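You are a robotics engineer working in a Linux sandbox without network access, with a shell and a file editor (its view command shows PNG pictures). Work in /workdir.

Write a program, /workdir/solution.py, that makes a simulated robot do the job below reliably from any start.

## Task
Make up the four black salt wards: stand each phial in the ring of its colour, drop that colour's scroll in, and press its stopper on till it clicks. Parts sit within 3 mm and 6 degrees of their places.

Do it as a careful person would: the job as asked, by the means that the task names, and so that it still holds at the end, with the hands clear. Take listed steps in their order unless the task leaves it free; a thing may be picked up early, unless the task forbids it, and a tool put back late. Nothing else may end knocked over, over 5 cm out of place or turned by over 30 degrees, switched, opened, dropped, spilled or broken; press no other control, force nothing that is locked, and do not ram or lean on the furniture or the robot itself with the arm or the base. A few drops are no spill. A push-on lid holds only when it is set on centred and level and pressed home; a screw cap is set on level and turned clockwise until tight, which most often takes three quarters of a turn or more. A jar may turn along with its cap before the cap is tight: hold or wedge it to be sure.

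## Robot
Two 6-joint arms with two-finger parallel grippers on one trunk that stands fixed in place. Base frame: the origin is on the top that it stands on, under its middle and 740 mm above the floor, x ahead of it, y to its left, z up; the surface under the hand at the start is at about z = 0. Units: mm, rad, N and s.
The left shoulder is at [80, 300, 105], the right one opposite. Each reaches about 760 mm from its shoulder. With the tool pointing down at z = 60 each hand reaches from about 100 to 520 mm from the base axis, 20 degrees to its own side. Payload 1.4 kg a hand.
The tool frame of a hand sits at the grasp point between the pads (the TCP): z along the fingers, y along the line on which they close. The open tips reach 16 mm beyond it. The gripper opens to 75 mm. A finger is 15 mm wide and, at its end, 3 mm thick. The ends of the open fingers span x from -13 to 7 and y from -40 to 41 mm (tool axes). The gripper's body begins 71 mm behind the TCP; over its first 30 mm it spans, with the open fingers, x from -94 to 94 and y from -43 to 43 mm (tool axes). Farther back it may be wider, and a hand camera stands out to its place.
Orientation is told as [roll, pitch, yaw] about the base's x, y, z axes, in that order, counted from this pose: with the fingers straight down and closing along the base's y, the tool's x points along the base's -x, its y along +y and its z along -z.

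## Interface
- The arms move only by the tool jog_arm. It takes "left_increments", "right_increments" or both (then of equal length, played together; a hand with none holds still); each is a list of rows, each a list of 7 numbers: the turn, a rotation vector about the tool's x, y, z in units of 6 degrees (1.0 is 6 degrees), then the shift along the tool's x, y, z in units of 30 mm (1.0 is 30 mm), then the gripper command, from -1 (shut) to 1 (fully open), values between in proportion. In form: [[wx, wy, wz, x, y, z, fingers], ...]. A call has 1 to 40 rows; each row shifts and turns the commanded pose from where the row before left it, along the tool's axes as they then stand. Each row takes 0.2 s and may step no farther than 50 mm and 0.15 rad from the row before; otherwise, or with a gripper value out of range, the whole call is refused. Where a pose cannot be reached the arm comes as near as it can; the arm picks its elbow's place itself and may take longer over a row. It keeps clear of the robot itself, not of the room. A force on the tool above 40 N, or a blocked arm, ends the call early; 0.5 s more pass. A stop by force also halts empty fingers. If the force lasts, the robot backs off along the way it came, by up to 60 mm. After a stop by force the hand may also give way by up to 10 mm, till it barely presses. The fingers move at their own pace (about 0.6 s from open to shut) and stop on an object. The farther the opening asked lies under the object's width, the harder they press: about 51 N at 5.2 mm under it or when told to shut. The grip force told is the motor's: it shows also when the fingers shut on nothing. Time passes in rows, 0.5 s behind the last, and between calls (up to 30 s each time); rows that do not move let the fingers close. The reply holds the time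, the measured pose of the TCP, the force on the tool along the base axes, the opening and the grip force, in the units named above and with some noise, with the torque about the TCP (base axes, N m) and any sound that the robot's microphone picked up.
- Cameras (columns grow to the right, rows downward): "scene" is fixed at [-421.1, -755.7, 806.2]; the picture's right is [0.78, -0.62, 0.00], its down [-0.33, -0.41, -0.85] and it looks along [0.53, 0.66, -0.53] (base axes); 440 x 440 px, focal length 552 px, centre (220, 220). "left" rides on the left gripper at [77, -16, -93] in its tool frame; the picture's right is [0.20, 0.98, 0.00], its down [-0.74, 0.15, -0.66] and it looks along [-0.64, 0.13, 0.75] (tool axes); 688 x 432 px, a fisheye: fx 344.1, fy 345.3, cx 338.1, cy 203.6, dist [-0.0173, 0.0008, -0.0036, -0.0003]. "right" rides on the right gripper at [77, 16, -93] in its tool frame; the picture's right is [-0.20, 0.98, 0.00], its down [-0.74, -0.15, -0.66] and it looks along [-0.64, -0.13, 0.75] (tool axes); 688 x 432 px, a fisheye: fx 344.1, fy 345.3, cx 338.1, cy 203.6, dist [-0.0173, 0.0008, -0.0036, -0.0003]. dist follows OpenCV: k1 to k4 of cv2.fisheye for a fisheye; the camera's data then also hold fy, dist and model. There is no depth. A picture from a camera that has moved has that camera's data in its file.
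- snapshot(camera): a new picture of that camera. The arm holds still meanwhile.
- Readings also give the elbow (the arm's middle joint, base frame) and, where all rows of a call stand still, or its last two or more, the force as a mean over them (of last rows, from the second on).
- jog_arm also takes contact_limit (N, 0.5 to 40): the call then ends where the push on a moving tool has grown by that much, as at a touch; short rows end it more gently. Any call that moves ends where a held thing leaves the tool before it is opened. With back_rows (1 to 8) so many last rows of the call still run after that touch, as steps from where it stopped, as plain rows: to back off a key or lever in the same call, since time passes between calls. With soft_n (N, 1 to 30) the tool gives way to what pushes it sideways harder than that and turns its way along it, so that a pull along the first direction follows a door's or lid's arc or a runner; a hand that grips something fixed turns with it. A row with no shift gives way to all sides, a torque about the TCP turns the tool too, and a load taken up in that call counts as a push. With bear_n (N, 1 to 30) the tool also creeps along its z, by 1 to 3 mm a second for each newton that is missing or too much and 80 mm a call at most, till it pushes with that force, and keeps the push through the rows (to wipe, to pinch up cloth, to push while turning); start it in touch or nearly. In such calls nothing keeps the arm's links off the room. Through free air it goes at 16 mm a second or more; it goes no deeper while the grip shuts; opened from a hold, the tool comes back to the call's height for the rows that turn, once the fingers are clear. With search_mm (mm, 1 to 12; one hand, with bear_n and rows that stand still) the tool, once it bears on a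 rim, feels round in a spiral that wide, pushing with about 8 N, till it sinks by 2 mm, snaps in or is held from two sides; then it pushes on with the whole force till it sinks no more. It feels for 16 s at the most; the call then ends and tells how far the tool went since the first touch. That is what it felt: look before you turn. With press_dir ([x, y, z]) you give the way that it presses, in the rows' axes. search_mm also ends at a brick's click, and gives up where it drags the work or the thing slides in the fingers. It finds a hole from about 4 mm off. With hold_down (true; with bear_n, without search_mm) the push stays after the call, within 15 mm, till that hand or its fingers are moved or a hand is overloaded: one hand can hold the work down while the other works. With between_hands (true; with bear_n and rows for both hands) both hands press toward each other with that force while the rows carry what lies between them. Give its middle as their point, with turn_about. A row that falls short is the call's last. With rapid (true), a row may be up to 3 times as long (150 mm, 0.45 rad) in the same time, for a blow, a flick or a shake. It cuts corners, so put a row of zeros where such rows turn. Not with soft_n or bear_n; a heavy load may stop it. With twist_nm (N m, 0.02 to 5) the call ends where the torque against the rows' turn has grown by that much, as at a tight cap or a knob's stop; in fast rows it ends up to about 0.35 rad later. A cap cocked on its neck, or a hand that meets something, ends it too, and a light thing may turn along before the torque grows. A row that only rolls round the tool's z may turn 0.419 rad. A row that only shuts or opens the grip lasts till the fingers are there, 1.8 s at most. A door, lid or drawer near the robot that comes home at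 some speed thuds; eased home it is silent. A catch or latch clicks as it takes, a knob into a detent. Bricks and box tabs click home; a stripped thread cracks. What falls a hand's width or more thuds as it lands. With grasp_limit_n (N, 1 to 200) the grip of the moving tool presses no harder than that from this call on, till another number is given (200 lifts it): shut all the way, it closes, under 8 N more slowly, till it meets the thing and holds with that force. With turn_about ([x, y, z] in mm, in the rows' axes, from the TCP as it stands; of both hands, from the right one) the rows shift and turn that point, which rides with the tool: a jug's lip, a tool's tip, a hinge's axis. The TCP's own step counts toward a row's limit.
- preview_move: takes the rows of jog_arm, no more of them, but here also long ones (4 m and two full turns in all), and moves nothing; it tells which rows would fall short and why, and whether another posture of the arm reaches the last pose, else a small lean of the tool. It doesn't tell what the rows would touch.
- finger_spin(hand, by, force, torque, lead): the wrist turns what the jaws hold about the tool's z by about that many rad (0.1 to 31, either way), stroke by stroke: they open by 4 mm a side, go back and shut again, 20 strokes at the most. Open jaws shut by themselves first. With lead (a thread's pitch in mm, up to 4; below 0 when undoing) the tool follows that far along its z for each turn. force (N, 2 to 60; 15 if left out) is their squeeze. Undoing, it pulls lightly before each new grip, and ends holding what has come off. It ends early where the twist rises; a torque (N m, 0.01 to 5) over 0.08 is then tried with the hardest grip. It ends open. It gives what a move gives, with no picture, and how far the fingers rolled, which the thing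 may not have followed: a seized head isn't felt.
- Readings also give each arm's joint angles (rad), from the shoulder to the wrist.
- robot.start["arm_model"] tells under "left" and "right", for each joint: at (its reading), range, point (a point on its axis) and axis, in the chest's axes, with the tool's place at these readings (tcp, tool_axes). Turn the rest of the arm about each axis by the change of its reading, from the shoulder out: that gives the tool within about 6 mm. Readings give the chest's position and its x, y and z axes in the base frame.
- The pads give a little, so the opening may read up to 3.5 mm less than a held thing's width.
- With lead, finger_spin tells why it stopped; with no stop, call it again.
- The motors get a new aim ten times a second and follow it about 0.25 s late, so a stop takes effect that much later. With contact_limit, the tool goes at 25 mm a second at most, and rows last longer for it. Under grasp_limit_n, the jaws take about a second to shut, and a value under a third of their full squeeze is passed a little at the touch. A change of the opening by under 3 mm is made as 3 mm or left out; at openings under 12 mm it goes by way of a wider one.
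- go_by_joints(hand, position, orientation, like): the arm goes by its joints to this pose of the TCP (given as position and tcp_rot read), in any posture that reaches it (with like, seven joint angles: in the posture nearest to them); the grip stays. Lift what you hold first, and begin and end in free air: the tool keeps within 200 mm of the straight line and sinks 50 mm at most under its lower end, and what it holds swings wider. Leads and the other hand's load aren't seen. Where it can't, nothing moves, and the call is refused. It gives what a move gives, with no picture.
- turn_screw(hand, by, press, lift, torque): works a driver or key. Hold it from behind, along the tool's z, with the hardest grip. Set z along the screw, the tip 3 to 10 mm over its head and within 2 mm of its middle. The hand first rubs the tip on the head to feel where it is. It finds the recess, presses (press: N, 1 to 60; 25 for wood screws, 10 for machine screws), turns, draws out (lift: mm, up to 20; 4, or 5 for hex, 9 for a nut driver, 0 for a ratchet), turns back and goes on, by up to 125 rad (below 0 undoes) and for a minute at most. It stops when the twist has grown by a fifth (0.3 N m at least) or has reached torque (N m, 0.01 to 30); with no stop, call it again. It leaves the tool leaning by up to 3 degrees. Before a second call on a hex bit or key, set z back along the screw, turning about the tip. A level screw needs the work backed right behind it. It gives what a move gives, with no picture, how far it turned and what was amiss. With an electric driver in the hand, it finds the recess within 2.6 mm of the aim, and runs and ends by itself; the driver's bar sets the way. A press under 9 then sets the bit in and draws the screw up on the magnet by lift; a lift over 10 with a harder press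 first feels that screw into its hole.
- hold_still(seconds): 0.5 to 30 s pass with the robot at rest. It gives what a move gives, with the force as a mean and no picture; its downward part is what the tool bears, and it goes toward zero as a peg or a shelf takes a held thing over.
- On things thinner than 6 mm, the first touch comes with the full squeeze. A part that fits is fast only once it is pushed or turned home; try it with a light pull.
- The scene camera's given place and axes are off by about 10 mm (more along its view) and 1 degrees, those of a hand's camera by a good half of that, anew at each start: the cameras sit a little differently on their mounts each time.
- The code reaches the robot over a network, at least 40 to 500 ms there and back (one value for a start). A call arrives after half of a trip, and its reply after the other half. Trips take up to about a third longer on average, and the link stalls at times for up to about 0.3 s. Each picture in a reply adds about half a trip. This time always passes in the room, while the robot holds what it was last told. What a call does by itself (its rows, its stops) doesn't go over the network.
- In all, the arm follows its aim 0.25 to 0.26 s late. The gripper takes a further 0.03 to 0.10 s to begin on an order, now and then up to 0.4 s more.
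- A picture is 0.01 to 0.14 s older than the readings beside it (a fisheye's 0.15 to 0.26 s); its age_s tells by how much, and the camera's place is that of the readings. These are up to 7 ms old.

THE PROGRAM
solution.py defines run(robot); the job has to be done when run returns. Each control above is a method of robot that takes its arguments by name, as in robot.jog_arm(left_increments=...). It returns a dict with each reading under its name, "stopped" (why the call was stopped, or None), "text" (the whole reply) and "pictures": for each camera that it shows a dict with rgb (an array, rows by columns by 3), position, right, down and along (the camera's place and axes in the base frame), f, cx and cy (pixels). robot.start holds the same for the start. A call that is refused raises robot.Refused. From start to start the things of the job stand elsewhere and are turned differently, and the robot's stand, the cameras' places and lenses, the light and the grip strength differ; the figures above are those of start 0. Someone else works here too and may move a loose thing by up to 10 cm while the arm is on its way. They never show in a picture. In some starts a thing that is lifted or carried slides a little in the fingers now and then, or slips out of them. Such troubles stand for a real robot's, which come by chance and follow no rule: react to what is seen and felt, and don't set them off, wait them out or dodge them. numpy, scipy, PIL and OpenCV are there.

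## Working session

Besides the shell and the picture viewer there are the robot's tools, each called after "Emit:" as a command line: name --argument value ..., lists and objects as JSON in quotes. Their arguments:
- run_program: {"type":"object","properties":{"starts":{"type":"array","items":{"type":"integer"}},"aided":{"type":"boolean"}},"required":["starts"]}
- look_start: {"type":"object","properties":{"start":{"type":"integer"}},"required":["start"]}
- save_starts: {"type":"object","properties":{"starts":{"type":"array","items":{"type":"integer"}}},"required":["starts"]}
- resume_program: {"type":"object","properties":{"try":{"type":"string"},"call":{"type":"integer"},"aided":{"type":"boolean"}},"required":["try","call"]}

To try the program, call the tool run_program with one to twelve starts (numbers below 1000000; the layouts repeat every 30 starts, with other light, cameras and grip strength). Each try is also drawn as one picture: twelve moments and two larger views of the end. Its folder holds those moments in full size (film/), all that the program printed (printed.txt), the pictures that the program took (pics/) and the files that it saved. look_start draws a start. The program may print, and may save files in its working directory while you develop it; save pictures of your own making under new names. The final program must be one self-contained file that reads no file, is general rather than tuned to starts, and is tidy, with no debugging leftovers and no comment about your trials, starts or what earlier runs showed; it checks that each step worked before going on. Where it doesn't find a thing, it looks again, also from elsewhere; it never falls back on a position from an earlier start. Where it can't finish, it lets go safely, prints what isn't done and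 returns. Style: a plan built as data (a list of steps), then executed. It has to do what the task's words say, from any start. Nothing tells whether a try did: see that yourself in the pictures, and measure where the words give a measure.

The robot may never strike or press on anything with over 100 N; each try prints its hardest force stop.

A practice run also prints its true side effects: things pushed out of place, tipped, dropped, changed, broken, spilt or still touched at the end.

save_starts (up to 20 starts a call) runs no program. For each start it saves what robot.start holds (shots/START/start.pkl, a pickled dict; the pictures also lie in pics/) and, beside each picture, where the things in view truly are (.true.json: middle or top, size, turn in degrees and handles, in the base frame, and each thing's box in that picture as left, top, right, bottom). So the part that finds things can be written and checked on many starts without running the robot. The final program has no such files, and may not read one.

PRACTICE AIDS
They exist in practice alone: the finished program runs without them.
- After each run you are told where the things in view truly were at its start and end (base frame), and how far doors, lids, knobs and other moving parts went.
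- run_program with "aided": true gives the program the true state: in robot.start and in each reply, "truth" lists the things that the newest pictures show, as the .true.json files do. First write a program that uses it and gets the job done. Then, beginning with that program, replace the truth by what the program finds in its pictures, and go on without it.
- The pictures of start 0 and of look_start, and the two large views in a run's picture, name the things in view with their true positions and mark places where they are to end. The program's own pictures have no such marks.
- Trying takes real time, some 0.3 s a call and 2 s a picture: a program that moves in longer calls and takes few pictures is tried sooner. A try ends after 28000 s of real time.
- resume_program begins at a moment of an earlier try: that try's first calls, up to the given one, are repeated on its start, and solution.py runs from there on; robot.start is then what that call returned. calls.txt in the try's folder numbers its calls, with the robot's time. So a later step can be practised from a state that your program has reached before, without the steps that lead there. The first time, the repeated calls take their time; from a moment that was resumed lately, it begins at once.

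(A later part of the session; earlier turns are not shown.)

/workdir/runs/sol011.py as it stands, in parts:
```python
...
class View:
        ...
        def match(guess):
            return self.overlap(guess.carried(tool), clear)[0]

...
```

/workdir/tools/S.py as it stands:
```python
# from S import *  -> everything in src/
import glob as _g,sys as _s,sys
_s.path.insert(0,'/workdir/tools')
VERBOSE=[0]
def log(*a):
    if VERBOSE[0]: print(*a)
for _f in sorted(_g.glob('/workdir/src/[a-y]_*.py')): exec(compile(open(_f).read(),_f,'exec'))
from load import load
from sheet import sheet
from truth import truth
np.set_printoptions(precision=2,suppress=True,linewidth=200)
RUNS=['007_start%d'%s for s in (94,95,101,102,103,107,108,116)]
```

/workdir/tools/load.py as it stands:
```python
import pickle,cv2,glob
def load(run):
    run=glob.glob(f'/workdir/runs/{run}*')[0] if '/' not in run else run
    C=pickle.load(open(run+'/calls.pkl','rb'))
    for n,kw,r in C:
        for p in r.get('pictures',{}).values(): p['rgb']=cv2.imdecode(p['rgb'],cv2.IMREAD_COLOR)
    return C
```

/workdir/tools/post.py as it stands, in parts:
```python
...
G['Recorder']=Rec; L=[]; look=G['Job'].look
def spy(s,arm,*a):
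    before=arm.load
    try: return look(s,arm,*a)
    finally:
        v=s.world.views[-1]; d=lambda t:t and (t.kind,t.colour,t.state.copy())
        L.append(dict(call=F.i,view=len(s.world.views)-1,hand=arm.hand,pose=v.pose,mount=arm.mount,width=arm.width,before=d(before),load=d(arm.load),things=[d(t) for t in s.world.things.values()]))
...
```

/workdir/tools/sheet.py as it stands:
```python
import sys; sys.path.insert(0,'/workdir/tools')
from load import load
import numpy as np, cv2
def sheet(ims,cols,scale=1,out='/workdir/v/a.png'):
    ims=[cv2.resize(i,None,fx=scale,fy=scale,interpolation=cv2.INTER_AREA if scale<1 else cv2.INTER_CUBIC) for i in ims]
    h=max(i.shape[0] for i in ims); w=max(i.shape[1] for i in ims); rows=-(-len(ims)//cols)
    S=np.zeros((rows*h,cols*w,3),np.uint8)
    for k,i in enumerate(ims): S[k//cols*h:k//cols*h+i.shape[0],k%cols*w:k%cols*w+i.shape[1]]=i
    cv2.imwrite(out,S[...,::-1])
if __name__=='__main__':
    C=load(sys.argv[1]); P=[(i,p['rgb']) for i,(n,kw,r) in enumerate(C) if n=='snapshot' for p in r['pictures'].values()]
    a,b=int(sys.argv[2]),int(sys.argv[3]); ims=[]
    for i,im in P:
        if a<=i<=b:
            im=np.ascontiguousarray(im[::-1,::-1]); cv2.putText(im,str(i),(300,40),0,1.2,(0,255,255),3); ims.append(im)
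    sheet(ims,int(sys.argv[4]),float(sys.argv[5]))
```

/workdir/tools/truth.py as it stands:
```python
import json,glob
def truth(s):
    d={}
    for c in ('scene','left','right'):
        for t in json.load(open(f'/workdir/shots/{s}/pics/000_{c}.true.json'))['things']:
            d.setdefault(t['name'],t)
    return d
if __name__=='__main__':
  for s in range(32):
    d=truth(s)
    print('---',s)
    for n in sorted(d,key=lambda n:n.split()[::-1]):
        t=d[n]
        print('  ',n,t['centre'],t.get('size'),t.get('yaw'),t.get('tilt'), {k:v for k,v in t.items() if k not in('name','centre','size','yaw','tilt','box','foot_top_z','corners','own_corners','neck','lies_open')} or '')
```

Emit:
run_program --starts '[3,2,20]' --aided true

```text
start 3: the program ran to its end; ended at 1424 s after 688 calls; force stops 1, the hardest at 93 N; side effects: none; picture: runs/011_start3/film.png
truly, at the start (base frame, mm): soapstone holder middle [368.0, 29.0, 16.0], turned -2.0 degrees; green phial middle [392.0, 431.0, 54.0], turned -90.0 degrees; green scroll middle [337.0, -164.0, 36.0], turned 81.0 degrees; yellow phial middle [260.0, 431.0, 54.0], turned -90.0 degrees; yellow scroll middle [296.0, -67.0, 18.0], turned -18.0 degrees; red phial middle [458.0, 341.0, 54.0], turned -90.0 degrees; red scroll middle [226.0, -74.0, 18.0], turned 86.0 degrees; blue phial middle [326.0, 341.0, 54.0], turned -90.0 degrees; blue scroll middle [307.0, -132.0, 36.0], turned -76.0 degrees; green stopper middle [456.0, -249.0, 12.0], turned 2.0 degrees; yellow stopper middle [448.0, -98.0, 30.0], turned -48.0 degrees; red stopper middle [359.0, -284.0, 12.0], turned -49.0 degrees; blue stopper middle [302.0, -224.0, 30.0], turned 25.0 degrees; phial board middle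 [360.0, 391.0, 9.0], turned -90.0 degrees; stopper board middle [360.0, -159.0, 9.0], turned -90.0 degrees; ward set leaflet middle [617.0, 116.0, 133.0], turned -90.0 degrees
truly, at the end (base frame, mm): soapstone holder middle [368.0, 33.0, 16.0], turned -2.0 degrees; green phial middle [396.0, -44.0, 30.0], turned 62.0 degrees; green scroll middle [376.0, -32.0, 28.0], turned -119.0 degrees; yellow phial middle [310.0, -198.0, 25.0], turned -125.0 degrees; yellow scroll middle [295.0, -184.0, 28.0], turned 40.0 degrees; red phial middle [288.0, -88.0, 31.0], turned 32.0 degrees; red scroll middle [298.0, -105.0, 29.0], turned 32.0 degrees; blue phial middle [449.0, 29.0, 60.0], turned -138.0 degrees; blue scroll middle [286.0, 169.0, 18.0], turned -142.0 degrees; green stopper middle [350.0, -18.0, 31.0], turned -119.0 degrees; yellow stopper middle [274.0, -162.0, 39.0], turned 40.0 degrees; red stopper middle [316.0, -133.0, 31.0], turned -149.0 degrees; blue stopper middle [327.0, -13.0, 12.0], turned -141.0 degrees; purple t-shirt middle [190.0, -490.0, 26.0], its own corners (two of the hem, then the upper outer ends) [[102.0, -443.0, 2.0], [218.0, -561.0, 2.0], [237.0, -539.0, 16.0], [168.0, -416.0, 1.0]], the middle of its top edge [297.0, -554.0, 8.0], 20% lying open; phial board middle [360.0, 391.0, 9.0], turned -90.0 degrees; stopper board middle [358.0, -98.0, 9.0], turned -82.0 degrees
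setback: there is no room to put the blue scroll
setback: the blue phial was not where it had been
setback: the blue scroll is not where it was
setback: the blue scroll is not where it was
setback: the red stopper did not click
setback: the red phial was not where it had been
setback: a move is beyond the right arm's reach
setback: the red phial was not where it had been
setback: the red phial was not where it had been
setback: the green phial was not where it had been
setback: the green stopper did not click
setback: something is in the right arm's way
setback: row 1 steps farther than a row can; nothing moved
setback: row 1 steps farther than a row can; nothing moved
setback: the green phial was not where it had been
setback: something is in the right arm's way
setback: row 1 steps farther than a row can; nothing moved
setback: the right arm finds no free way
setback: the right arm finds no free way
setback: the right arm finds no free way
setback: the right arm was stopped: stopped in row 3 (right hand): the force on the tool passed its limit at 93 N (the readings are from after the stop); the commanded pose is now the measured one
setback: the right arm finds no free way
setback: no grasp brings the blue scroll to its place
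setback: the fingers missed the blue scroll
setback: there is no room to put the blue scroll
setback: the blue phial was not where it had been
setback: the red stopper is not where it was
setback: the red stopper is not where it was
setback: the red phial was not where it had been
setback: the red phial was not where it had been
setback: the green stopper is not where it was
setback: the green stopper is not where it was
setback: the left arm finds no free way
setback: the left arm finds no free way
setback: the yellow stopper did not click
setback: the yellow phial was not where it had been
setback: something is in the right arm's way
setback: row 1 steps farther than a row can; nothing moved
setback: row 1 steps farther than a row can; nothing moved
setback: the yellow phial was not where it had been
not done: drop the blue scroll
not done: press the red stopper
not done: press the green stopper
not done: press the blue stopper
not done: press the yellow stopper

start 2: the program ran to its end; ended at 558 s after 367 calls; force stops 0; side effects: wd stopper green is still touched; picture: runs/011_start2/film.png
truly, at the start (base frame, mm): soapstone holder middle [299.0, 128.0, 16.0], turned 38.0 degrees; green phial middle [385.0, 447.0, 54.0], turned -92.0 degrees; green scroll middle [329.0, -289.0, 18.0], turned 8.0 degrees; yellow phial middle [253.0, 451.0, 54.0], turned -92.0 degrees; yellow scroll middle [446.0, -195.0, 36.0], turned 25.0 degrees; red phial middle [448.0, 355.0, 54.0], turned -92.0 degrees; red scroll middle [191.0, -80.0, 18.0], turned 116.0 degrees; blue phial middle [316.0, 359.0, 54.0], turned -92.0 degrees; blue scroll middle [491.0, -148.0, 36.0], turned 122.0 degrees; green stopper middle [405.0, -54.0, 12.0], turned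 -106.0 degrees; yellow stopper middle [472.0, -61.0, 12.0], turned 109.0 degrees; red stopper middle [342.0, -69.0, 12.0], turned -136.0 degrees; blue stopper middle [247.0, -165.0, 30.0], turned -54.0 degrees; phial board middle [352.0, 408.0, 9.0], turned -92.0 degrees; stopper board middle [360.0, -159.0, 9.0], turned -90.0 degrees; ward set leaflet middle [627.0, 145.0, 133.0], turned -89.0 degrees
truly, at the end (base frame, mm): soapstone holder middle [267.0, 111.0, 16.0], turned 45.0 degrees; green phial middle [197.0, 164.0, 50.0], turned -146.0 degrees; green scroll middle [195.0, 165.0, 70.0], turned 92.0 degrees; yellow phial middle [248.0, 92.0, 60.0], turned -109.0 degrees; yellow scroll middle [249.0, 93.0, 80.0], turned 87.0 degrees; red phial middle [249.0, 183.0, 13.0], turned -42.0 degrees; red scroll middle [265.0, 200.0, 11.0], turned 148.0 degrees; blue phial middle [324.0, 168.0, 60.0], turned -101.0 degrees; blue scroll middle [323.0, 167.0, 80.0], turned 136.0 degrees; green stopper middle [197.0, 165.0, 103.0], turned -106.0 degrees; yellow stopper middle [472.0, -61.0, 12.0], turned 109.0 degrees; red stopper middle [285.0, 222.0, 13.0], turned -42.0 degrees; blue stopper middle [247.0, -165.0, 30.0], turned -54.0 degrees; purple t-shirt middle [190.0, -490.0, 26.0], its own corners (two of the hem, then the upper outer ends) [[102.0, -443.0, 2.0], [218.0, -561.0, 2.0], [237.0, -539.0, 16.0], [168.0, -416.0, 1.0]], the middle of its top edge [297.0, -554.0, 8.0], 20% lying open; phial board middle [352.0, 408.0, 9.0], turned -92.0 degrees; stopper board middle [360.0, -159.0, 9.0], turned -90.0 degrees
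s farther than a row can; nothing moved
setback: something is in the left arm's way
setback: row 1 steps farther than a row can; nothing moved
setback: something is in the left arm's way
setback: row 1 steps farther than a row can; nothing moved
setback: row 1 steps farther than a row can; nothing moved
setback: something is in the left arm's way
setback: row 1 steps farther than a row can; nothing moved
setback: something is in the left arm's way
setback: row 1 steps farther than a row can; nothing moved
setback: row 1 steps farther than a row can; nothing moved
setback: something is in the left arm's way
setback: row 1 steps farther than a row can; nothing moved
setback: something is in the left arm's way
setback: row 1 steps farther than a row can; nothing moved
setback: row 1 steps farther than a row can; nothing moved
setback: something is in the left arm's way
setback: row 1 steps farther than a row can; nothing moved
setback: something is in the left arm's way
setback: row 1 steps farther than a row can; nothing moved
setback: row 1 steps farther than a row can; nothing moved
setback: something is in the left arm's way
setback: row 1 steps farther than a row can; nothing moved
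setback: something is in the left arm's way
setback: row 1 steps farther than a row can; nothing moved
setback: row 1 steps farther than a row can; nothing moved
setback: something is in the left arm's way
setback: row 1 steps farther than a row can; nothing moved
setback: something is in the left arm's way
setback: row 1 steps farther than a row can; nothing moved
setback: row 1 steps farther than a row can; nothing moved
setback: something is in the left arm's way
setback: row 1 steps farther than a row can; nothing moved
setback: something is in the left arm's way
setback: row 1 steps farther than a row can; nothing moved
setback: row 1 steps farther than a row can; nothing moved
setback: something is in the left arm's way
setback: row 1 steps farther than a row can; nothing moved
setback: something is in the left arm's way
setback: row 1 steps farther than a row can; nothing moved
setback: row 1 steps farther than a row can; nothing moved
setback: something is in the left arm's way
setback: row 1 steps farther than a row can; nothing moved
setback: something is in the left arm's way
setback: row 1 steps farther than a row can; nothing moved
not done: press the red stopper
not done: press the green stopper
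not done: press the blue stopper
not done: press the yellow stopper

start 20: the program ran to its end; ended at 772 s after 446 calls; force stops 0; side effects: none; picture: runs/011_start20/film.png
truly, at the start (base frame, mm): soapstone holder middle [302.0, 113.0, 16.0], turned 174.0 degrees; green phial middle [383.0, 442.0, 54.0], turned -94.0 degrees; green scroll middle [338.0, -57.0, 18.0], turned 71.0 degrees; yellow phial middle [251.0, 451.0, 54.0], turned -94.0 degrees; yellow scroll middle [451.0, -44.0, 18.0], turned 61.0 degrees; red phial middle [443.0, 348.0, 54.0], turned -94.0 degrees; red scroll middle [162.0, -75.0, 18.0], turned -124.0 degrees; blue phial middle [311.0, 357.0, 54.0], turned -94.0 degrees; blue scroll middle [365.0, -132.0, 36.0], turned -145.0 degrees; green stopper middle [321.0, -139.0, 30.0], turned -74.0 degrees; yellow stopper middle [412.0, -281.0, 12.0], turned -69.0 degrees; red stopper middle [429.0, -118.0, 30.0], turned 127.0 degrees; blue stopper middle [238.0, -284.0, 12.0], turned 86.0 degrees; phial board middle [348.0, 404.0, 9.0], turned -94.0 degrees; stopper board middle [360.0, -159.0, 9.0], turned -90.0 degrees; ward set leaflet middle [626.0, 133.0, 133.0], turned -89.0 degrees
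truly, at the end (base frame, mm): soapstone holder middle [302.0, 113.0, 16.0], turned 174.0 degrees; green phial middle [183.0, -4.0, 13.0], turned 128.0 degrees; green scroll middle [201.0, 10.0, 11.0], turned 129.0 degrees; yellow phial middle [329.0, 111.0, 60.0], turned -166.0 degrees; yellow scroll middle [328.0, 110.0, 80.0], turned 68.0 degrees; red phial middle [363.0, -170.0, 31.0], turned -91.0 degrees; red scroll middle [384.0, -169.0, 29.0], turned -88.0 degrees; blue phial middle [222.0, 121.0, 60.0], turned -141.0 degrees; blue scroll middle [220.0, 121.0, 80.0], turned -103.0 degrees; green stopper middle [224.0, 30.0, 13.0], turned 130.0 degrees; yellow stopper middle [418.0, -291.0, 12.0], turned -86.0 degrees; red stopper middle [416.0, -167.0, 32.0], turned 93.0 degrees; blue stopper middle [244.0, -310.0, 12.0], turned 46.0 degrees; purple t-shirt middle [190.0, -490.0, 26.0], its own corners (two of the hem, then the upper outer ends) [[102.0, -443.0, 2.0], [218.0, -561.0, 2.0], [237.0, -539.0, 16.0], [168.0, -416.0, 1.0]], the middle of its top edge [297.0, -554.0, 8.0], 20% lying open; stopper board middle [388.0, -208.0, 9.0], turned -71.0 degrees; phial board middle [348.0, 404.0, 9.0], turned -94.0 degrees
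 row 1 steps farther than a row can; nothing moved
setback: the right arm finds no free way
setback: the right arm finds no free way
setback: the right arm finds no free way
setback: the green phial was not where it had been
setback: the fingers missed the blue stopper
setback: row 1 steps farther than a row can; nothing moved
setback: the fingers missed the blue stopper
setback: row 1 steps farther than a row can; nothing moved
setback: row 1 steps farther than a row can; nothing moved
setback: row 1 steps farther than a row can; nothing moved
setback: row 1 steps farther than a row can; nothing moved
setback: row 1 steps farther than a row can; nothing moved
setback: row 1 steps farther than a row can; nothing moved
setback: row 1 steps farther than a row can; nothing moved
setback: row 1 steps farther than a row can; nothing moved
setback: row 1 steps farther than a row can; nothing moved
setback: row 1 steps farther than a row can; nothing moved
setback: row 1 steps farther than a row can; nothing moved
setback: row 1 steps farther than a row can; nothing moved
setback: row 1 steps farther than a row can; nothing moved
setback: row 1 steps farther than a row can; nothing moved
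setback: row 1 steps farther than a row can; nothing moved
setback: row 1 steps farther than a row can; nothing moved
setback: row 1 steps farther than a row can; nothing moved
setback: row 1 steps farther than a row can; nothing moved
setback: row 1 steps farther than a row can; nothing moved
setback: row 1 steps farther than a row can; nothing moved
setback: row 1 steps farther than a row can; nothing moved
setback: row 1 steps farther than a row can; nothing moved
setback: row 1 steps farther than a row can; nothing moved
setback: row 1 steps farther than a row can; nothing moved
setback: row 1 steps farther than a row can; nothing moved
setback: the fingers missed the blue stopper
setback: row 1 steps farther than a row can; nothing moved
setback: row 1 steps farther than a row can; nothing moved
setback: row 1 steps farther than a row can; nothing moved
setback: row 1 steps farther than a row can; nothing moved
setback: row 1 steps farther than a row can; nothing moved
setback: row 1 steps farther than a row can; nothing moved
setback: row 1 steps farther than a row can; nothing moved
setback: row 1 steps farther than a row can; nothing moved
not done: press the red stopper
not done: press the green stopper
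not done: press the blue stopper
not done: press the yellow stopper
```

```bash
cd /workdir && for s in 20 2; do echo == $s; awk '/^press red/{c++} c==1' runs/011_start$s/log.txt | cut -c1-260 | head -42; done
```

```text
== 20
press red 213
   hop red stopper right lean 20 cost 0.0 direct 0.0 to [277.8 117.7 116.    0.    0.    1. ]
   route room 47.5 rows 12
   route room 31.0 rows 23
   view 63 rst:3 yst:2 gph:0 [ 0.01  0.   -0.01 -0.02  0.02  0.02]
   grasp shift [-0. -0. -0.] at [ 427.5 -118.9   41.8] [ 430.86 -117.65   31.9    -0.02    0.01    1.  ]
   at grasp [-1.   0.4 -0.9]
   gripped 25.6 58.8 [-0.4 -0.1  0. ]
   load 1.0 0.84 [ 0.25 -0.33 -0.56 -0.01  0.    0.  ] 1.7 raw [ 0.7 -0.2 -1.3] [-0.02  0.    0.01] 0.94
   view 64 gph:0 [ 0.01  0.    0.    0.   -0.   -0.  ]
   route room 33.1 rows 14
   load 1.0 0.86 [ 0.07 -0.   -0.08 -0.   -0.01  0.  ] 1.1 raw [ 0.3  0.1 -0.4] [-0.01 -0.02  0.  ] 0.94
   view 65 rri:0 gri:1 yri:2 rph:3 gph:2 bph:1 yph:2 gsc:3 [ 0.05  0.01 -0.   -0.04  0.    0.03]
   line up [-10.7 -14.2  72. ] lean 21 [277.9 117.7 116. ]
   load 1.0 0.84 [-0.02  0.09 -0.01 -0.   -0.    0.  ] 0.3 raw [ 0.1  0.1 -0.1] [-0. -0.  0.] 0.94
   view 66 rri:0 gri:1 yri:2 rph:2 bph:1 yph:1 gsc:1 ysc:3 [ 0.   -0.   -0.03 -0.08  0.    0.01]
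   line up [ 2.3 -1.7 17.9] lean 21 [277.9 117.6 115.9]
      miss [-0.2 -0.7 -1.2]
      miss [ 0.2 -0.7 -0. ]
   entering (0, 0) [ 1.7  0.9 -6.6] 1.7
   bear 10 [-0.9  0.3 -0.7] [0.8, 0.0, 9.1] [0.0, 0.0, -0.04] 25.6 [-0.1 -0.2  0.2] False
   bear 18 [-2.  -1.1 -3.5] [-0.2, 0.9, 16.4] [0.07, 0.01, 0.0] 25.6 [-0.4 -0.2 -0. ] False
   bear 25 [-3.5 -3.  -6.2] [-0.2, -0.2, 22.2] [0.1, 0.04, -0.01] 25.6 [-1.2  0.2  0.1] False
   bear 31 [ -4.2  -3.2 -11.3] [-0.7, 0.1, 26.4] [0.14, 0.01, 0.02] 25.6 [-1.8  0.6  0.1] False
   eased [-1.1  0.7  0.3] 1.4
  SETBACK the red stopper did not click
== 2
press red 227
   hop red stopper left lean 20 cost 0.1 direct 0.1 to [321.5 146.9 115.9   0.    0.    1. ]
   route room 40.7 rows 32
   route room 30.1 rows 23
   view 68 rst:2 gst:2 bst:2 yst:2 [-0.    0.01 -0.02 -0.07  0.01 -0.03]
   grasp shift [0. 0. 0.] at [342.3 -63.5  24.1] [342.9  -66.98  14.26  -0.02   0.01   1.  ]
   at grasp [-1.1  1.2 -1.4]
   gripped 25.8 59.9 [-0.2  0.4 -0.6]
   load 1.0 0.94 [-0.27  0.01 -0.41 -0.   -0.    0.  ] 0.6 raw [-0.  -0.1 -0.7] [-0.01 -0.    0.  ] 0.96
   view 69 gst:2 bst:2 yst:2 [-0.03  0.02  0.   -0.02  0.05 -0.02]
   route room 21.2 rows 13
   load 1.0 0.65 [-0.06 -0.01  0.12 -0.   -0.    0.  ] 0.3 raw [-0.3  0.1  0.5] [-0.   -0.01  0.  ] 0.83
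   slid? 0.64 0.88 [0.58, 0.62, 0.59, 0.61, 0.59, 0.58, 0.57, 0.46, 0.0, 0.42, 0.0, 0.0, 0.0]
   view 70 gst:1 bst:1 yst:2 rri:0 bri:1 rph:2 bph:2 yph:1 [ 0.01  0.02 -0.01  0.    0.05  0.01]
   line up [-13.7  11.5  71.8] lean 20 [321.4 147.  116. ]
   load 1.0 0.69 [-0.14  0.1   0.4  -0.01  0.    0.  ] 1.1 raw [-0.3  0.1  0.7] [-0.02  0.    0.01] 0.85
   slid? 0.67 0.92 [0.64, 0.64, 0.66, 0.62, 0.6, 0.58, 0.57, 0.47, 0.43, 0.49, 0.44, 0.0, 0.0]
   view 71 gst:2 bst:1 yst:1 rri:1 bri:1 yri:1 rph:1 bph:1 yph:1 [-0.01 -0.02 -0.02  0.06 -0.01 -0.04]
   line up [-1.9 -0.  20. ] lean 21 [321.4 147.  115.9]
      miss [ 0.5 -1.   0.9]
      miss [ 0.3 -0.2 -0.6]
   entering (0, 0) [ 0.8 -0.3 -6.7] 2.0
   bear 10 [-1.3  0.1 -0.4] [0.2, -0.8, 9.6] [0.0, -0.02, -0.02] 25.8 [-0.   0.1  0.1] False
   bear 18 [-3.1  0.5 -2.5] [0.3, -0.1, 16.1] [-0.06, 0.01, -0.02] 25.8 [0.3 0.5 0. ] False
   bear 25 [-6.   1.8 -6.4] [0.6, 0.1, 21.3] [-0.07, 0.0, -0.04] 25.8 [0.6 1.2 0.1] False
   bear 31 [-7.2  1.2 -8.5] [0.0, -0.2, 25.2] [-0.08, -0.04, -0.07] 25.8 [0.7 1.5 0.1] False
   eased [-1.6 -0.5 -0.6] 2.3
  SETBACK the red stopper did not click
```

```bash
cd /workdir && cat > tools/t26.py <<'E'
from S import *
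import collections,re
for run in sys.argv[1:]:
    C=load(run)
    print(run,set(k for c in C for k in c[2]))
    for i,(nm,kw,r) in enumerate(C[1:],1):
        for l in r['text'].splitlines():
            if not re.match(r'(t|left_\w+|right_\w+|left_joint angles|right_joint angles|chest \w+|\w+ joints allow.*|head pan, tilt|\w+_mean force):|taken',l): print(i,l[:200])
E
python3 tools/t26.py 011_start20 011_start2 011_start3 | head -50; grep -n "^press\|SETBACK" runs/011_start20/log.txt | head -8
```

```text
011_start20 {'right_ft_torque', 't', 'right_mean force', 'right hand out of reach, approached as far as the arm can', 'left_mean force', 'left_position', 'left_tcp_rot', 'right_tcp_rot', 'arm_model', 'right_contact_force', 'stopped', 'left_joint angles', 'taken', 'left_gripper_width', 'pictures', 'text', 'heard', 'left_contact_force', 'left_ft_torque', 'right_gripper_width', 'right_elbow', 'left_grip_force', 'head pan, tilt', 'chest axes', 'left_elbow', 'right_position', "left joints allow a turn about the tool's z of", "right joints allow a turn about the tool's z of", 'right_joint angles', 'truth', 'right_grip_force', 'chest position'}
231 heard: snap
322 heard: snap
352 right hand out of reach, approached as far as the arm can: row 7 (row 7: the arm would meet the robot's body; short by 7.0 mm and 0.035 rad)
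354 right hand out of reach, approached as far as the arm can: row 4 (row 4: the arm would meet the robot's body; short by 8.0 mm and 0.035 rad)
355 right hand out of reach, approached as far as the arm can: row 4 (row 4: the arm would meet the robot's body; short by 11.0 mm and 0.052 rad)
356 right hand out of reach, approached as far as the arm can: row 3 (row 3: the arm would meet the robot's body; short by 5.0 mm and 0.017 rad)
357 right hand out of reach, approached as far as the arm can: row 3 (row 3: the arm would meet the robot's body; short by 4.0 mm and 0.017 rad)
362 right hand out of reach, approached as far as the arm can: row 4 (row 4: the arm would meet the robot's body; short by 14.0 mm and 0.052 rad)
364 right hand out of reach, approached as far as the arm can: row 2 (row 2: the arm would meet the robot's body; short by 5.0 mm and 0.017 rad)
365 right hand out of reach, approached as far as the arm can: row 3 (row 3: the arm would meet the robot's body; short by 8.0 mm and 0.017 rad)
366 right hand out of reach, approached as far as the arm can: row 3 (row 3: the arm would meet the robot's body; short by 8.0 mm and 0.017 rad)
367 right hand out of reach, approached as far as the arm can: row 3 (row 3: the arm would meet the robot's body; short by 9.0 mm and 0.017 rad)
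370 right hand out of reach, approached as far as the arm can: row 1 (row 1: the arm would meet the robot's body; short by 39.0 mm and 0.0 rad)
372 right hand out of reach, approached as far as the arm can: row 1 (row 1: the arm would meet the robot's body; short by 41.0 mm and 0.0 rad)
374 right hand out of reach, approached as far as the arm can: row 1 (row 1: the arm would meet the robot's body; short by 39.0 mm and 0.0 rad)
376 right hand out of reach, approached as far as the arm can: row 1 (row 1: the arm would meet the robot's body; short by 40.0 mm and 0.0 rad)
378 right hand out of reach, approached as far as the arm can: row 1 (row 1: the arm would meet the robot's body; short by 42.0 mm and 0.0 rad)
380 right hand out of reach, approached as far as the arm can: row 1 (row 1: the arm would meet the robot's body; short by 39.0 mm and 0.0 rad)
382 right hand out of reach, approached as far as the arm can: row 1 (row 1: the arm would meet the robot's body; short by 41.0 mm and 0.0 rad)
384 right hand out of reach, approached as far as the arm can: row 1 (row 1: the arm would meet the robot's body; short by 40.0 mm and 0.0 rad)
386 right hand out of reach, approached as far as the arm can: row 1 (row 1: the arm would meet the robot's body; short by 41.0 mm and 0.0 rad)
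388 right hand out of reach, approached as far as the arm can: row 1 (row 1: the arm would meet the robot's body; short by 41.0 mm and 0.0 rad)
390 right hand out of reach, approached as far as the arm can: row 1 (row 1: the arm would meet the robot's body; short by 40.0 mm and 0.0 rad)
392 right hand out of reach, approached as far as the arm can: row 1 (row 1: the arm would meet the robot's body; short by 39.0 mm and 0.0 rad)
394 right hand out of reach, approached as far as the arm can: row 1 (row 1: the arm would meet the robot's body; short by 39.0 mm and 0.0 rad)
396 right hand out of reach, approached as far as the arm can: row 1 (row 1: the arm would meet the robot's body; short by 37.0 mm and 0.035 rad)
398 right hand out of reach, approached as far as the arm can: row 2 (row 2: the arm would meet the robot's body; short by 7.0 mm and 0.035 rad)
399 right hand out of reach, approached as far as the arm can: row 2 (row 2: the arm would meet the robot's body; short by 9.0 mm and 0.035 rad)
400 right hand out of reach, approached as far as the arm can: row 2 (row 2: the arm would meet the robot's body; short by 4.0 mm and 0.017 rad)
401 right hand out of reach, approached as far as the arm can: row 3 (row 3: the arm would meet the robot's body; short by 8.0 mm and 0.035 rad)
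405 right hand out of reach, approached as far as the arm can: row 4 (row 4: joint 4 at its end (1 is at the shoulder); short by 5.0 mm and 0.0 rad)
407 right hand out of reach, approached as far as the arm can: row 1 (row 1: joint 4 at its end (1 is at the shoulder); short by 14.0 mm and 0.052 rad)
409 right hand out of reach, approached as far as the arm can: row 1 (row 1: joint 4 at its end (1 is at the shoulder); short by 41.0 mm and 0.105 rad)
410 right hand out of reach, approached as far as the arm can: row 1 (row 1: joint 4 at its end (1 is at the shoulder); short by 47.0 mm and 0.105 rad)
011_start2 {'right_ft_torque', 't', 'right_mean force', 'right hand out of reach, approached as far as the arm can', 'left_mean force', 'left_position', 'left_tcp_rot', 'right_tcp_rot', 'arm_model', 'right_contact_force', 'stopped', 'left_joint angles', 'taken', 'left_gripper_width', 'pictures', 'text', 'heard', 'left_contact_force', 'left_ft_torque', 'right_gripper_width', 'right_elbow', 'left_grip_force', 'head pan, tilt', 'chest axes', 'left_elbow', 'right_position', "left joints allow a turn about the tool's z of", "right joints allow a turn about the tool's z of", 'right_joint angles', 'truth', 'right_grip_force', 'chest position'}
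231 heard: snap
322 heard: snap
352 right hand out of reach, approached as far as the arm can: row 7 (row 7: the arm would meet the robot's body; short by 7.0 mm and 0.035 rad)
354 right hand out of reach, approached as far as the arm can: row 4 (row 4: the arm would meet the robot's body; short by 8.0 mm and 0.035 rad)
355 right hand out of reach, approached as far as the arm can: row 4 (row 4: the arm would meet the robot's body; short by 11.0 mm and 0.052 rad)
356 right hand out of reach, approached as far as the arm can: row 3 (row 3: the arm would meet the robot's body; short by 5.0 mm and 0.017 rad)
357 right hand out of reach, approached as far as the arm can: row 3 (row 3: the arm would meet the robot's body; short by 4.0 mm and 0.017 rad)
362 right hand out of reach, approached as far as the arm can: row 4 (row 4: the arm would meet the robot's body; short by 14.0 mm and 0.052 rad)
364 right hand out of reach, approached as far as the arm can: row 2 (row 2: the arm would meet the robot's body; short by 5.0 mm and 0.017 rad)
365 right hand out of reach, approached as far as the arm can: row 3 (row 3: the arm would meet the robot's body; short by 8.0 mm and 0.017 rad)
366 right hand out of reach, approached as far as the arm can: row 3 (row 3: the arm would meet the robot's body; short by 8.0 mm and 0.017 rad)
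367 right hand out of reach, approached as far as the arm can: row 3 (row 3: the arm would meet the robot's body; short by 9.0 mm and 0.017 rad)
370 right hand out of reach, approached as far as the arm can: row 1 (row 1: the arm would meet the robot's body; short by 39.0 mm and 0.0 rad)
372 right hand out of reach, approached as far as the arm can: row 1 (row 1: the arm would meet the robot's body; short by 41.0 mm and 0.0 rad)
208:press red 213
233:  SETBACK the red stopper did not click
234:press red 236
251:  SETBACK the red phial was not where it had been
256:  SETBACK a move is beyond the right arm's reach
257:press red 248
277:  SETBACK the red stopper is not where it was
278:press red 265Traceback (most recent call last):
  File "/workdir/tools/t26.py", line 8, in <module>
    if not re.match(r'(t|left_\w+|right_\w+|left_joint angles|right_joint angles|chest \w+|\w+ joints allow.*|head pan, tilt|\w+_mean force):|taken',l): print(i,l[:200])
                                                                                                                                                         ~~~~~^^^^^^^^^^^
BrokenPipeError: [Errno 32] Broken pipe
```

```bash
cd /workdir && sed -i "s|run=glob.glob(f'/workdir/runs/{run}\*')\[0\]|run=sorted(glob.glob(f'/workdir/runs/{run}*'))[0]|" tools/load.py && python3 tools/t26.py 011_start2 011_start3 2>/dev/null | grep heard | grep -v "^011" | tr '\n' ';'; echo; grep -n "^press\|^stand\|^drop\|entering\|in place\|down\|SETBACK" runs/011_start3/log.txt | cut -c1-130 | head -52; awk '/^drop blue/{c++} c==1' runs/011_start3/log.txt | cut -c1-200 | head -24
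```

```text
245 heard: snap;294 heard: snap;289 heard: snap;418 heard: snap;466 heard: thud;644 heard: snap;
19:stand red 49
39:   entering (0, 0) [-0.9 -0.1 -8.5] 0.7
40:   down [-1.   0.3  0.7] 3.0
42:   in place? 0.56 1.0 [0. 0. 0.] [0.01 0.   1.  ] []
43:stand green 70
61:   entering (0, 0) [-0.3  0.1 -6.9] 0.3
62:   down [-0.5  0.8  1.5] 0.5
64:   in place? 0.52 1.0 [-0.4  0.1  0. ] [ 0. -0.  1.] [np.float64(0.3993500154864994)]
65:stand blue 89
86:   entering (0, 0) [-0.5  0.4 -9.8] 1.7
87:   down [0.2 0.2 0.1] 2.8
89:   in place? 0.58 1.0 [ 0.3 -0.1 -0.4] [ 0.03 -0.02  1.  ] [np.float64(5.736071081257775)]
90:stand yellow 110
111:   entering (0, 0) [-0.1 -0.3 -7. ] 0.9
112:   down [-0.3 -0.   2.7] 0.9
114:   in place? 0.39 1.0 [-0.1 -0.2  0.2] [0.01 0.   1.  ] [np.float64(0.34118310571437066)]
115:drop red 133
134:   entering (0, 0) [ 0.1 -0.4 -9.3] 1.7
135:   down [ 0.2 -0.8 -1.9] 1.7
137:   in place? 0.47 1.0 [0. 0. 0.] [ 0.03 -0.01  1.  ] []
138:drop green 153
161:   entering (0, 0) [ -0.3   0.6 -10.7] 1.3
162:   down [-0.6  0.1 -0.2] 1.9
164:   in place? 0.29 1.0 [0. 0. 0.] [0. 0. 1.] []
167:   in place? 0.31 1.0 [0. 0. 0.] [0. 0. 1.] []
168:drop blue 175
179:  SETBACK there is no room to put the blue scroll
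180:drop blue 186
186:   set down [-0.1 -0.2 -0.4] 0.6403124237432849
234:  SETBACK the blue phial was not where it had been
240:   set down [ 0.4 -1.1 -1.4] 2.220360331117452
242:drop blue 229
257:  SETBACK the blue scroll is not where it was
258:drop blue 240
274:  SETBACK the blue scroll is not where it was
275:drop yellow 251
295:   entering (0, 0) [-0.1  0.5 -8.2] 2.2
296:   down [-0.7  0.3 -0.2] 1.9
299:   in place? 0.65 1.0 [-0.8  0.5  0.1] [0.02 0.01 1.  ] [np.float64(1.09778047797852)]
300:press red 272
318:   entering (0, 0) [ 1.2  0.4 -7. ] 1.7
324:  SETBACK the red stopper did not click
325:press red 294
344:  SETBACK the red phial was not where it had been
350:  SETBACK a move is beyond the right arm's reach
351:press red 308
407:  SETBACK the red phial was not where it had been
408:press red 343
457:  SETBACK the red phial was not where it had been
463:   set down [-0.1  0.3 -0.6] 0.4242640687119285
466:press green 386
516:  SETBACK the green phial was not where it had been
drop blue 175
   hop blue scroll left lean 25 cost 0.1 direct 0.1 to [455.3  27.4 113.3   0.    0.    1. ]
   route room 51.7 rows 26
   route room 30.4 rows 26
   view 54 bst:4 yst:3 bsc:3 ysc:2 [ 0.04 -0.01 -0.01 -0.03 -0.04 -0.  ]
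   grasp shift [-0. -0.  0.] at [ 308.7 -128.5   55.5] [ 310.07 -130.99   35.13    0.     -0.      1.  ]
   at grasp [-0.3 -0.5 -0.6]
   gripped 14.6 11.3 [ 0.3 -0.6  0.7]
   load 1.0 0.51 [-0.79  0.2   0.52  0.    0.   -0.  ] 3.1 raw [-2.9  0.9  5.9] [ 0.09 -0.01 -0.04] 0.68
   slid? 0.44 0.87 [0.0, 0.47, 0.53, 0.52, 0.53, 0.59, 0.62, 0.62, 0.59, 0.6, 0.56, 0.59, 0.52]
   view 55 rst:1 bst:4 yst:4 ysc:2 [-0.03  0.    0.   -0.03 -0.08 -0.01]
  SETBACK there is no room to put the blue scroll
```

```bash
cd /workdir && python3 tools/post.py 011_start3 runs/sol011.py; sed -n 180,274p runs/011_start3/log.txt | grep -v "route\|miss" | cut -c1-180 | head -70; python3 tools/ov.py 011_start3 54,55,56,57,58,59,60,61 4 1.2 170,60,520,400
```

```text
Traceback (most recent call last):
  File "sol", line 1730, in run
  File "sol", line 1741, in main
  File "sol", line 1720, in attempt
  File "sol", line 1680, in carry_out
  File "sol", line 1600, in fetch
  File "sol", line 1563, in pick
TypeError: spy() got an unexpected keyword argument 'strict'

drop blue 186
   load 1.0 0.72 [ 0.17 -0.06 -0.63 -0.01 -0.01  0.  ] 2.2 raw [ 1.3 -0.4 -2.5] [-0.   -0.02  0.  ] 0.94
   slid? 0.66 0.96 [0.58, 0.56, 0.68, 0.66, 0.71, 0.71, 0.7, 0.68, 0.72, 0.68, 0.72, 0.68, 0.67]
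   renew red phial 14.5
   view 56 rri:2 bri:3 yst:2 yri:1 rph:4 bph:9 yph:2 rsc:7 [ 0.08  0.09  0.   -0.18  0.1   0.04]
   set down [-0.1 -0.2 -0.4] 0.6403124237432849
   renew blue phial 10.5
   renew yellow phial 13.8
   view 57 rri:2 bri:2 yst:2 yri:1 rph:3 gph:1 bph:2 yph:1 rsc:4 [ 0.05  0.   -0.03 -0.1   0.05  0.03]
  locate ('scroll', 'blue') [379.89 170.84  16.8 ]
   view 58 rri:1 gri:1 bri:2 yst:1 yri:1 ysc:1 rph:2 bph:2 yph:5 rsc:5 [-0.05 -0.03 -0.01  0.04 -0.04  0.01]
   view 59 gri:1 yri:3 bph:3 yph:2 [-0.03  0.03  0.02 -0.02  0.03  0.03]
   renew red scroll 15.3
   view 60 rph:6 bph:4 rsc:2 [ 0.01 -0.04 -0.02  0.07  0.07 -0.03]
   found blue scroll 0.61 [371.18 171.44  17.2    0.     0.     1.  ]
   hop blue scroll left lean 25 cost 0.2 direct 0.2 to [452.1  27.9 114.6   0.    0.    1. ]
   renew yellow phial 12.1
   view 61 rri:1 bri:2 yst:3 yri:1 rph:5 gph:1 bph:6 yph:4 rsc:3 gsc:1 bsc:3 [ 0.05  0.02 -0.02 -0.04  0.17  0.  ]
   grasp shift [0.  0.1 0.5] at [368.6 172.9  38.7] [371.63 171.74  18.38  -0.01  -0.     1.  ]
   at grasp [-1.4  0.1 -0.7]
   gripped 14.9 12.0 [-1.4 -0.1  0.4]
   load 1.0 0.71 [-0.18  0.44  0.98  0.   -0.01 -0.  ] 3.4 raw [-2.8  1.3  6.2] [-0.   -0.01  0.  ] 0.79
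   slid? 0.62 0.87 [0.5, 0.51, 0.49, 0.51, 0.56, 0.54, 0.54, 0.51, 0.53, 0.58, 0.62, 0.4, 0.0]
   renew blue phial 9.6
   view 62 rri:1 bri:2 yst:3 yri:1 rph:6 gph:2 bph:3 yph:3 rsc:3 [ 0.09  0.05  0.01 -0.09  0.09  0.03]
   load 1.0 0.65 [-0.28  0.09  0.66  0.   -0.   -0.  ] 2.4 raw [-1.5  0.5  4.2] [ 0.07 -0.02 -0.03] 0.77
   slid? 0.59 0.88 [0.0, 0.0, 0.48, 0.52, 0.53, 0.52, 0.53, 0.55, 0.53, 0.54, 0.57, 0.63, 0.64]
   view 63 bst:2 yst:2 [-0.02 -0.   -0.01 -0.05  0.01  0.05]
   line up [-16.7  13.   77.4] lean 25 [446.4  31.3 115.6]
   load 1.0 0.67 [-0.34  0.05  0.7   0.   -0.01 -0.  ] 2.5 raw [-1.5  0.5  4. ] [ 0.06 -0.02 -0.03] 0.8
   slid? 0.61 0.89 [0.49, 0.5, 0.56, 0.6, 0.59, 0.59, 0.61, 0.58, 0.58, 0.6, 0.61, 0.42, 0.43]
   view 64 rst:1 yst:2 gst:2 rph:2 [-0.06 -0.   -0.01 -0.01  0.05 -0.04]
  locate holder
   load 1.0 0.65 [-0.18  0.02  0.2   0.   -0.   -0.  ] 1.4 raw [0.  0.  0.9] [ 0.07 -0.02 -0.03] 0.79
   slid? 0.62 0.86 [0.0, 0.51, 0.54, 0.5, 0.52, 0.54, 0.55, 0.55, 0.55, 0.58, 0.58, 0.6, 0.0]
   renew yellow phial 19.5
   view 65 gri:1 yst:2 yri:1 ysc:2 gph:5 yph:1 [ 0.   -0.02  0.01  0.04  0.    0.05]
   found red ring 0.59 [398.41  31.01  32.     0.     0.     1.  ]
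   view 66 yst:1 rri:1 [-0.   -0.01 -0.01  0.   -0.01  0.01]
   found red ring 0.6 [400.2   31.16  32.     0.     0.     1.  ]
   view 67 yst:0 ysc:1 rri:2 [-0.03 -0.01  0.    0.04  0.02  0.01]
   found red ring 0.63 [399.64  31.48  32.     0.     0.     1.  ]
   found green ring 0.56 [289.52  36.87  32.     0.     0.     1.  ]
   found blue ring 0.59 [454.48  30.09  32.     0.     0.     1.  ]
  SETBACK the blue phial was not where it had been
   load 1.0 0.53 [-0.36 -0.    0.6   0.    0.   -0.  ] 2.0 raw [-2.1  0.6  4.4] [ 0.03  0.   -0.01] 0.79
   slid? 0.48 0.9 [0.0, 0.0, 0.32, 0.45, 0.52, 0.48, 0.49, 0.5, 0.48, 0.56, 0.53, 0.56, 0.5]
   view 68 rst:2 yst:4 gst:4 ysc:3 [-0.   -0.    0.01 -0.03 -0.05  0.07]
   set down [ 0.4 -1.1 -1.4] 2.220360331117452
   view 69 rst:2 bst:2 yst:3 ysc:3 [-0.01  0.02  0.01 -0.06 -0.04  0.04]
drop blue 229
  locate ('scroll', 'blue') [ 275.39 -145.03   33.8 ]
   view 70 rst:1 bst:1 yst:1 gst:2 ysc:1 gri:0 gph:3 yph:1 gsc:1 [ 0.02  0.03  0.02 -0.02  0.03 -0.02]
   view 71 rst:1 bst:1 yst:2 gst:2 yri:1 gph:2 yph:7 gsc:1 [ 0.02 -0.02 -0.01  0.02  0.02 -0.06]
   view 72 rst:2 bst:2 ysc:1 gri:1 bri:1 yri:1 rph:2 gph:2 bph:7 yph:7 rsc:1 [ 0.04  0.03  0.02  0.01  0.   -0.  ]
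   found blue scroll 0.65 [ 274.53 -142.32   35.2     0.      0.      1.  ]
   hop blue scroll left lean 25 cost 1.1 direct 1.1 to [446.5  36.3 115.6   0.    0.    1. ]
   renew yellow scroll 10.0
   view 73 rst:2 bst:3 yst:3 gst:3 ysc:2 [-0.03  0.01 -0.01 -0.12 -0.01  0.08]
  SETBACK the blue scroll is not where it was
drop blue 240
  locate ('scroll', 'blue') [ 273.54 -142.49   35.18]
   view 74 rst:1 bst:1 yst:1 gst:1 ysc:6 gri:1 gph:3 yph:1 gsc:1 [ 0.03 -0.01  0.01  0.01  0.04 -0.  ]
   renew yellow scroll 18.8
   view 75 rst:1 bst:1 yst:2 gst:2 ysc:1 yri:2 gph:1 yph:2 gsc:2 [ 0.02 -0.01 -0.01  0.03  0.01 -0.03]
   renew yellow scroll 66.3
   view 76 rst:1 bst:2 ysc:1 gri:1 yri:1 rph:0 gph:2 bph:3 yph:2 rsc:2 gsc:3 [-0.03  0.02  0.    0.01 -0.02  0.  ]
   found blue scroll 0.61 [ 274.19 -142.41   35.2     0.      0.      1.  ]
   hop blue scroll left lean 25 cost 0.1 direct 0.1 to [446.3  26.8 115.8   0.    0.    1. ]
   view 77 rst:2 bst:3 yst:4 gst:2 ysc:2 [-0.02  0.02  0.   -0.06 -0.    0.06]Traceback (most recent call last):
  File "/workdir/tools/ov.py", line 20, in <module>
    a=sys.argv; sheet(ov(a[1],eval(a[2]+','),float(a[4]) if len(a)>4 else 1,eval(a[5]) if len(a)>5 else None,len(a)<7),int(a[3]) if len(a)>3 else 2)
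                ~~~~~^^^^^^^^^^^^^^^^^^^^^^^^^^^^^^^^^^^^^^^^^^^^^^^^^^^^^^^^^^^^^^^^^^^^^^^^^^^^^^^^^^^^^^^^^^^^^^^^^^^^^^^^^^^^^^^^^^^^^^^^^^^^^^^
  File "/workdir/tools/sheet.py", line 6, in sheet
    h=max(i.shape[0] for i in ims); w=max(i.shape[1] for i in ims); rows=-(-len(ims)//cols)
ValueError: max() iterable argument is empty
```

View /workdir/v/a.png

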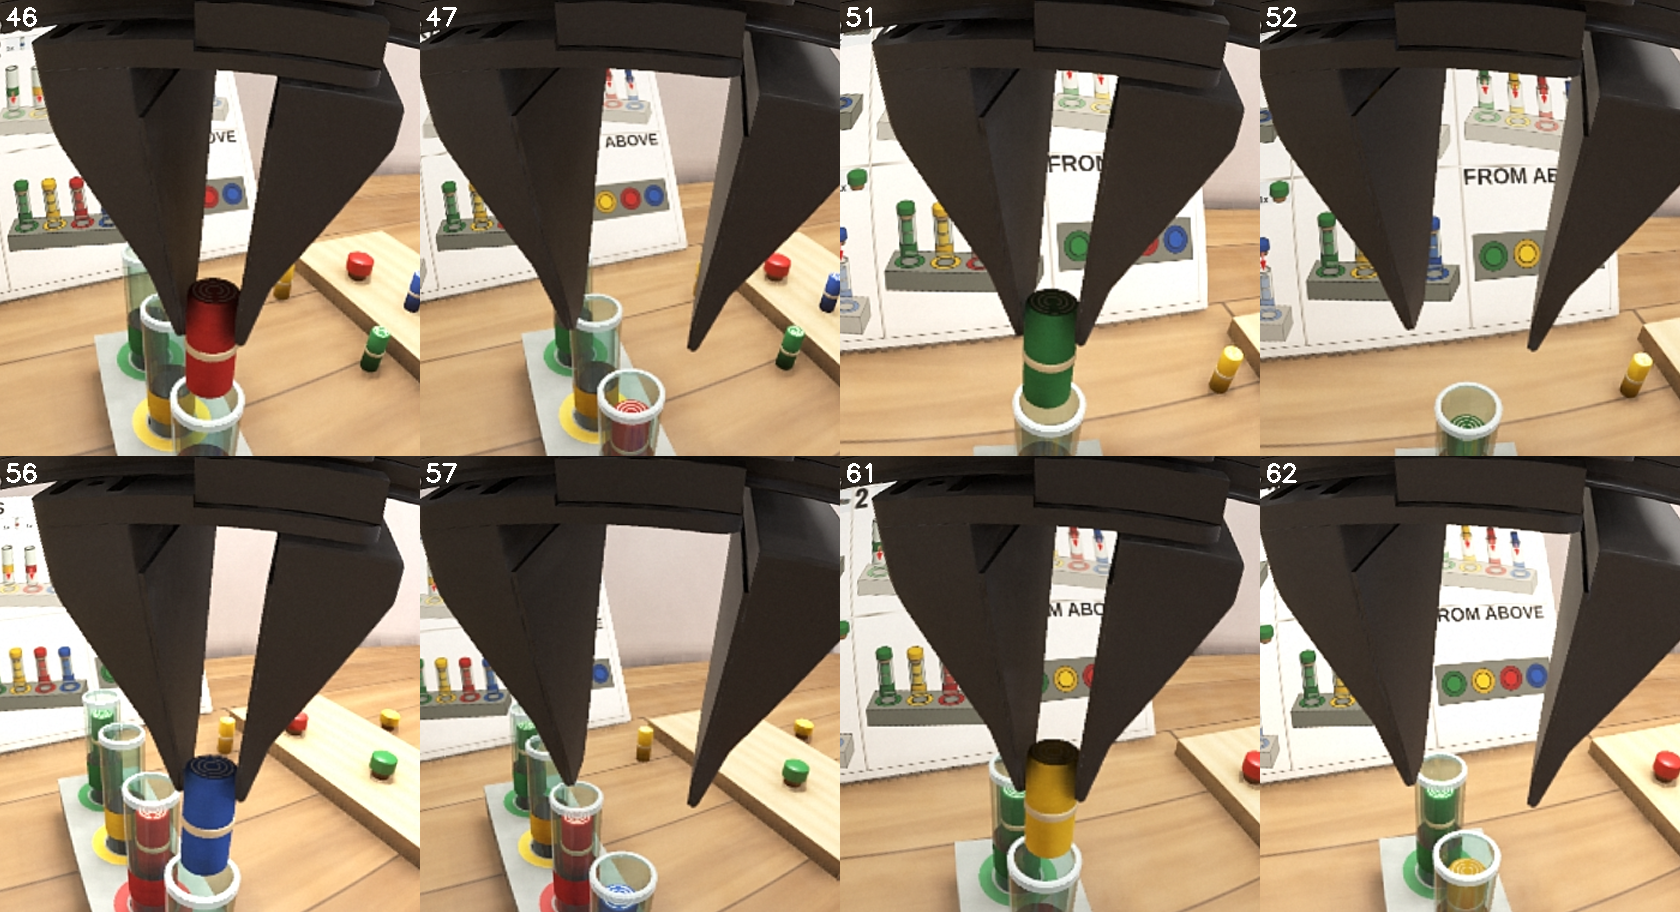

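```bash
cd /workdir && sed -i 's/def spy(s,arm,\*a):/def spy(s,arm,*a,**k):/; s/return look(s,arm,\*a)/return look(s,arm,*a,**k)/; s/G\[.log.\]=lambda \*a:None/G["log"]=G["print"]=lambda *a:None/' tools/post.py && python3 tools/post.py 011_start3 runs/sol011.py; rm v/a.png; python3 tools/ov.py 011_start3 54,55,57,61,62,63,64,73 4 1.2 170,92,520,432
```

```text
ended at 441 684
```

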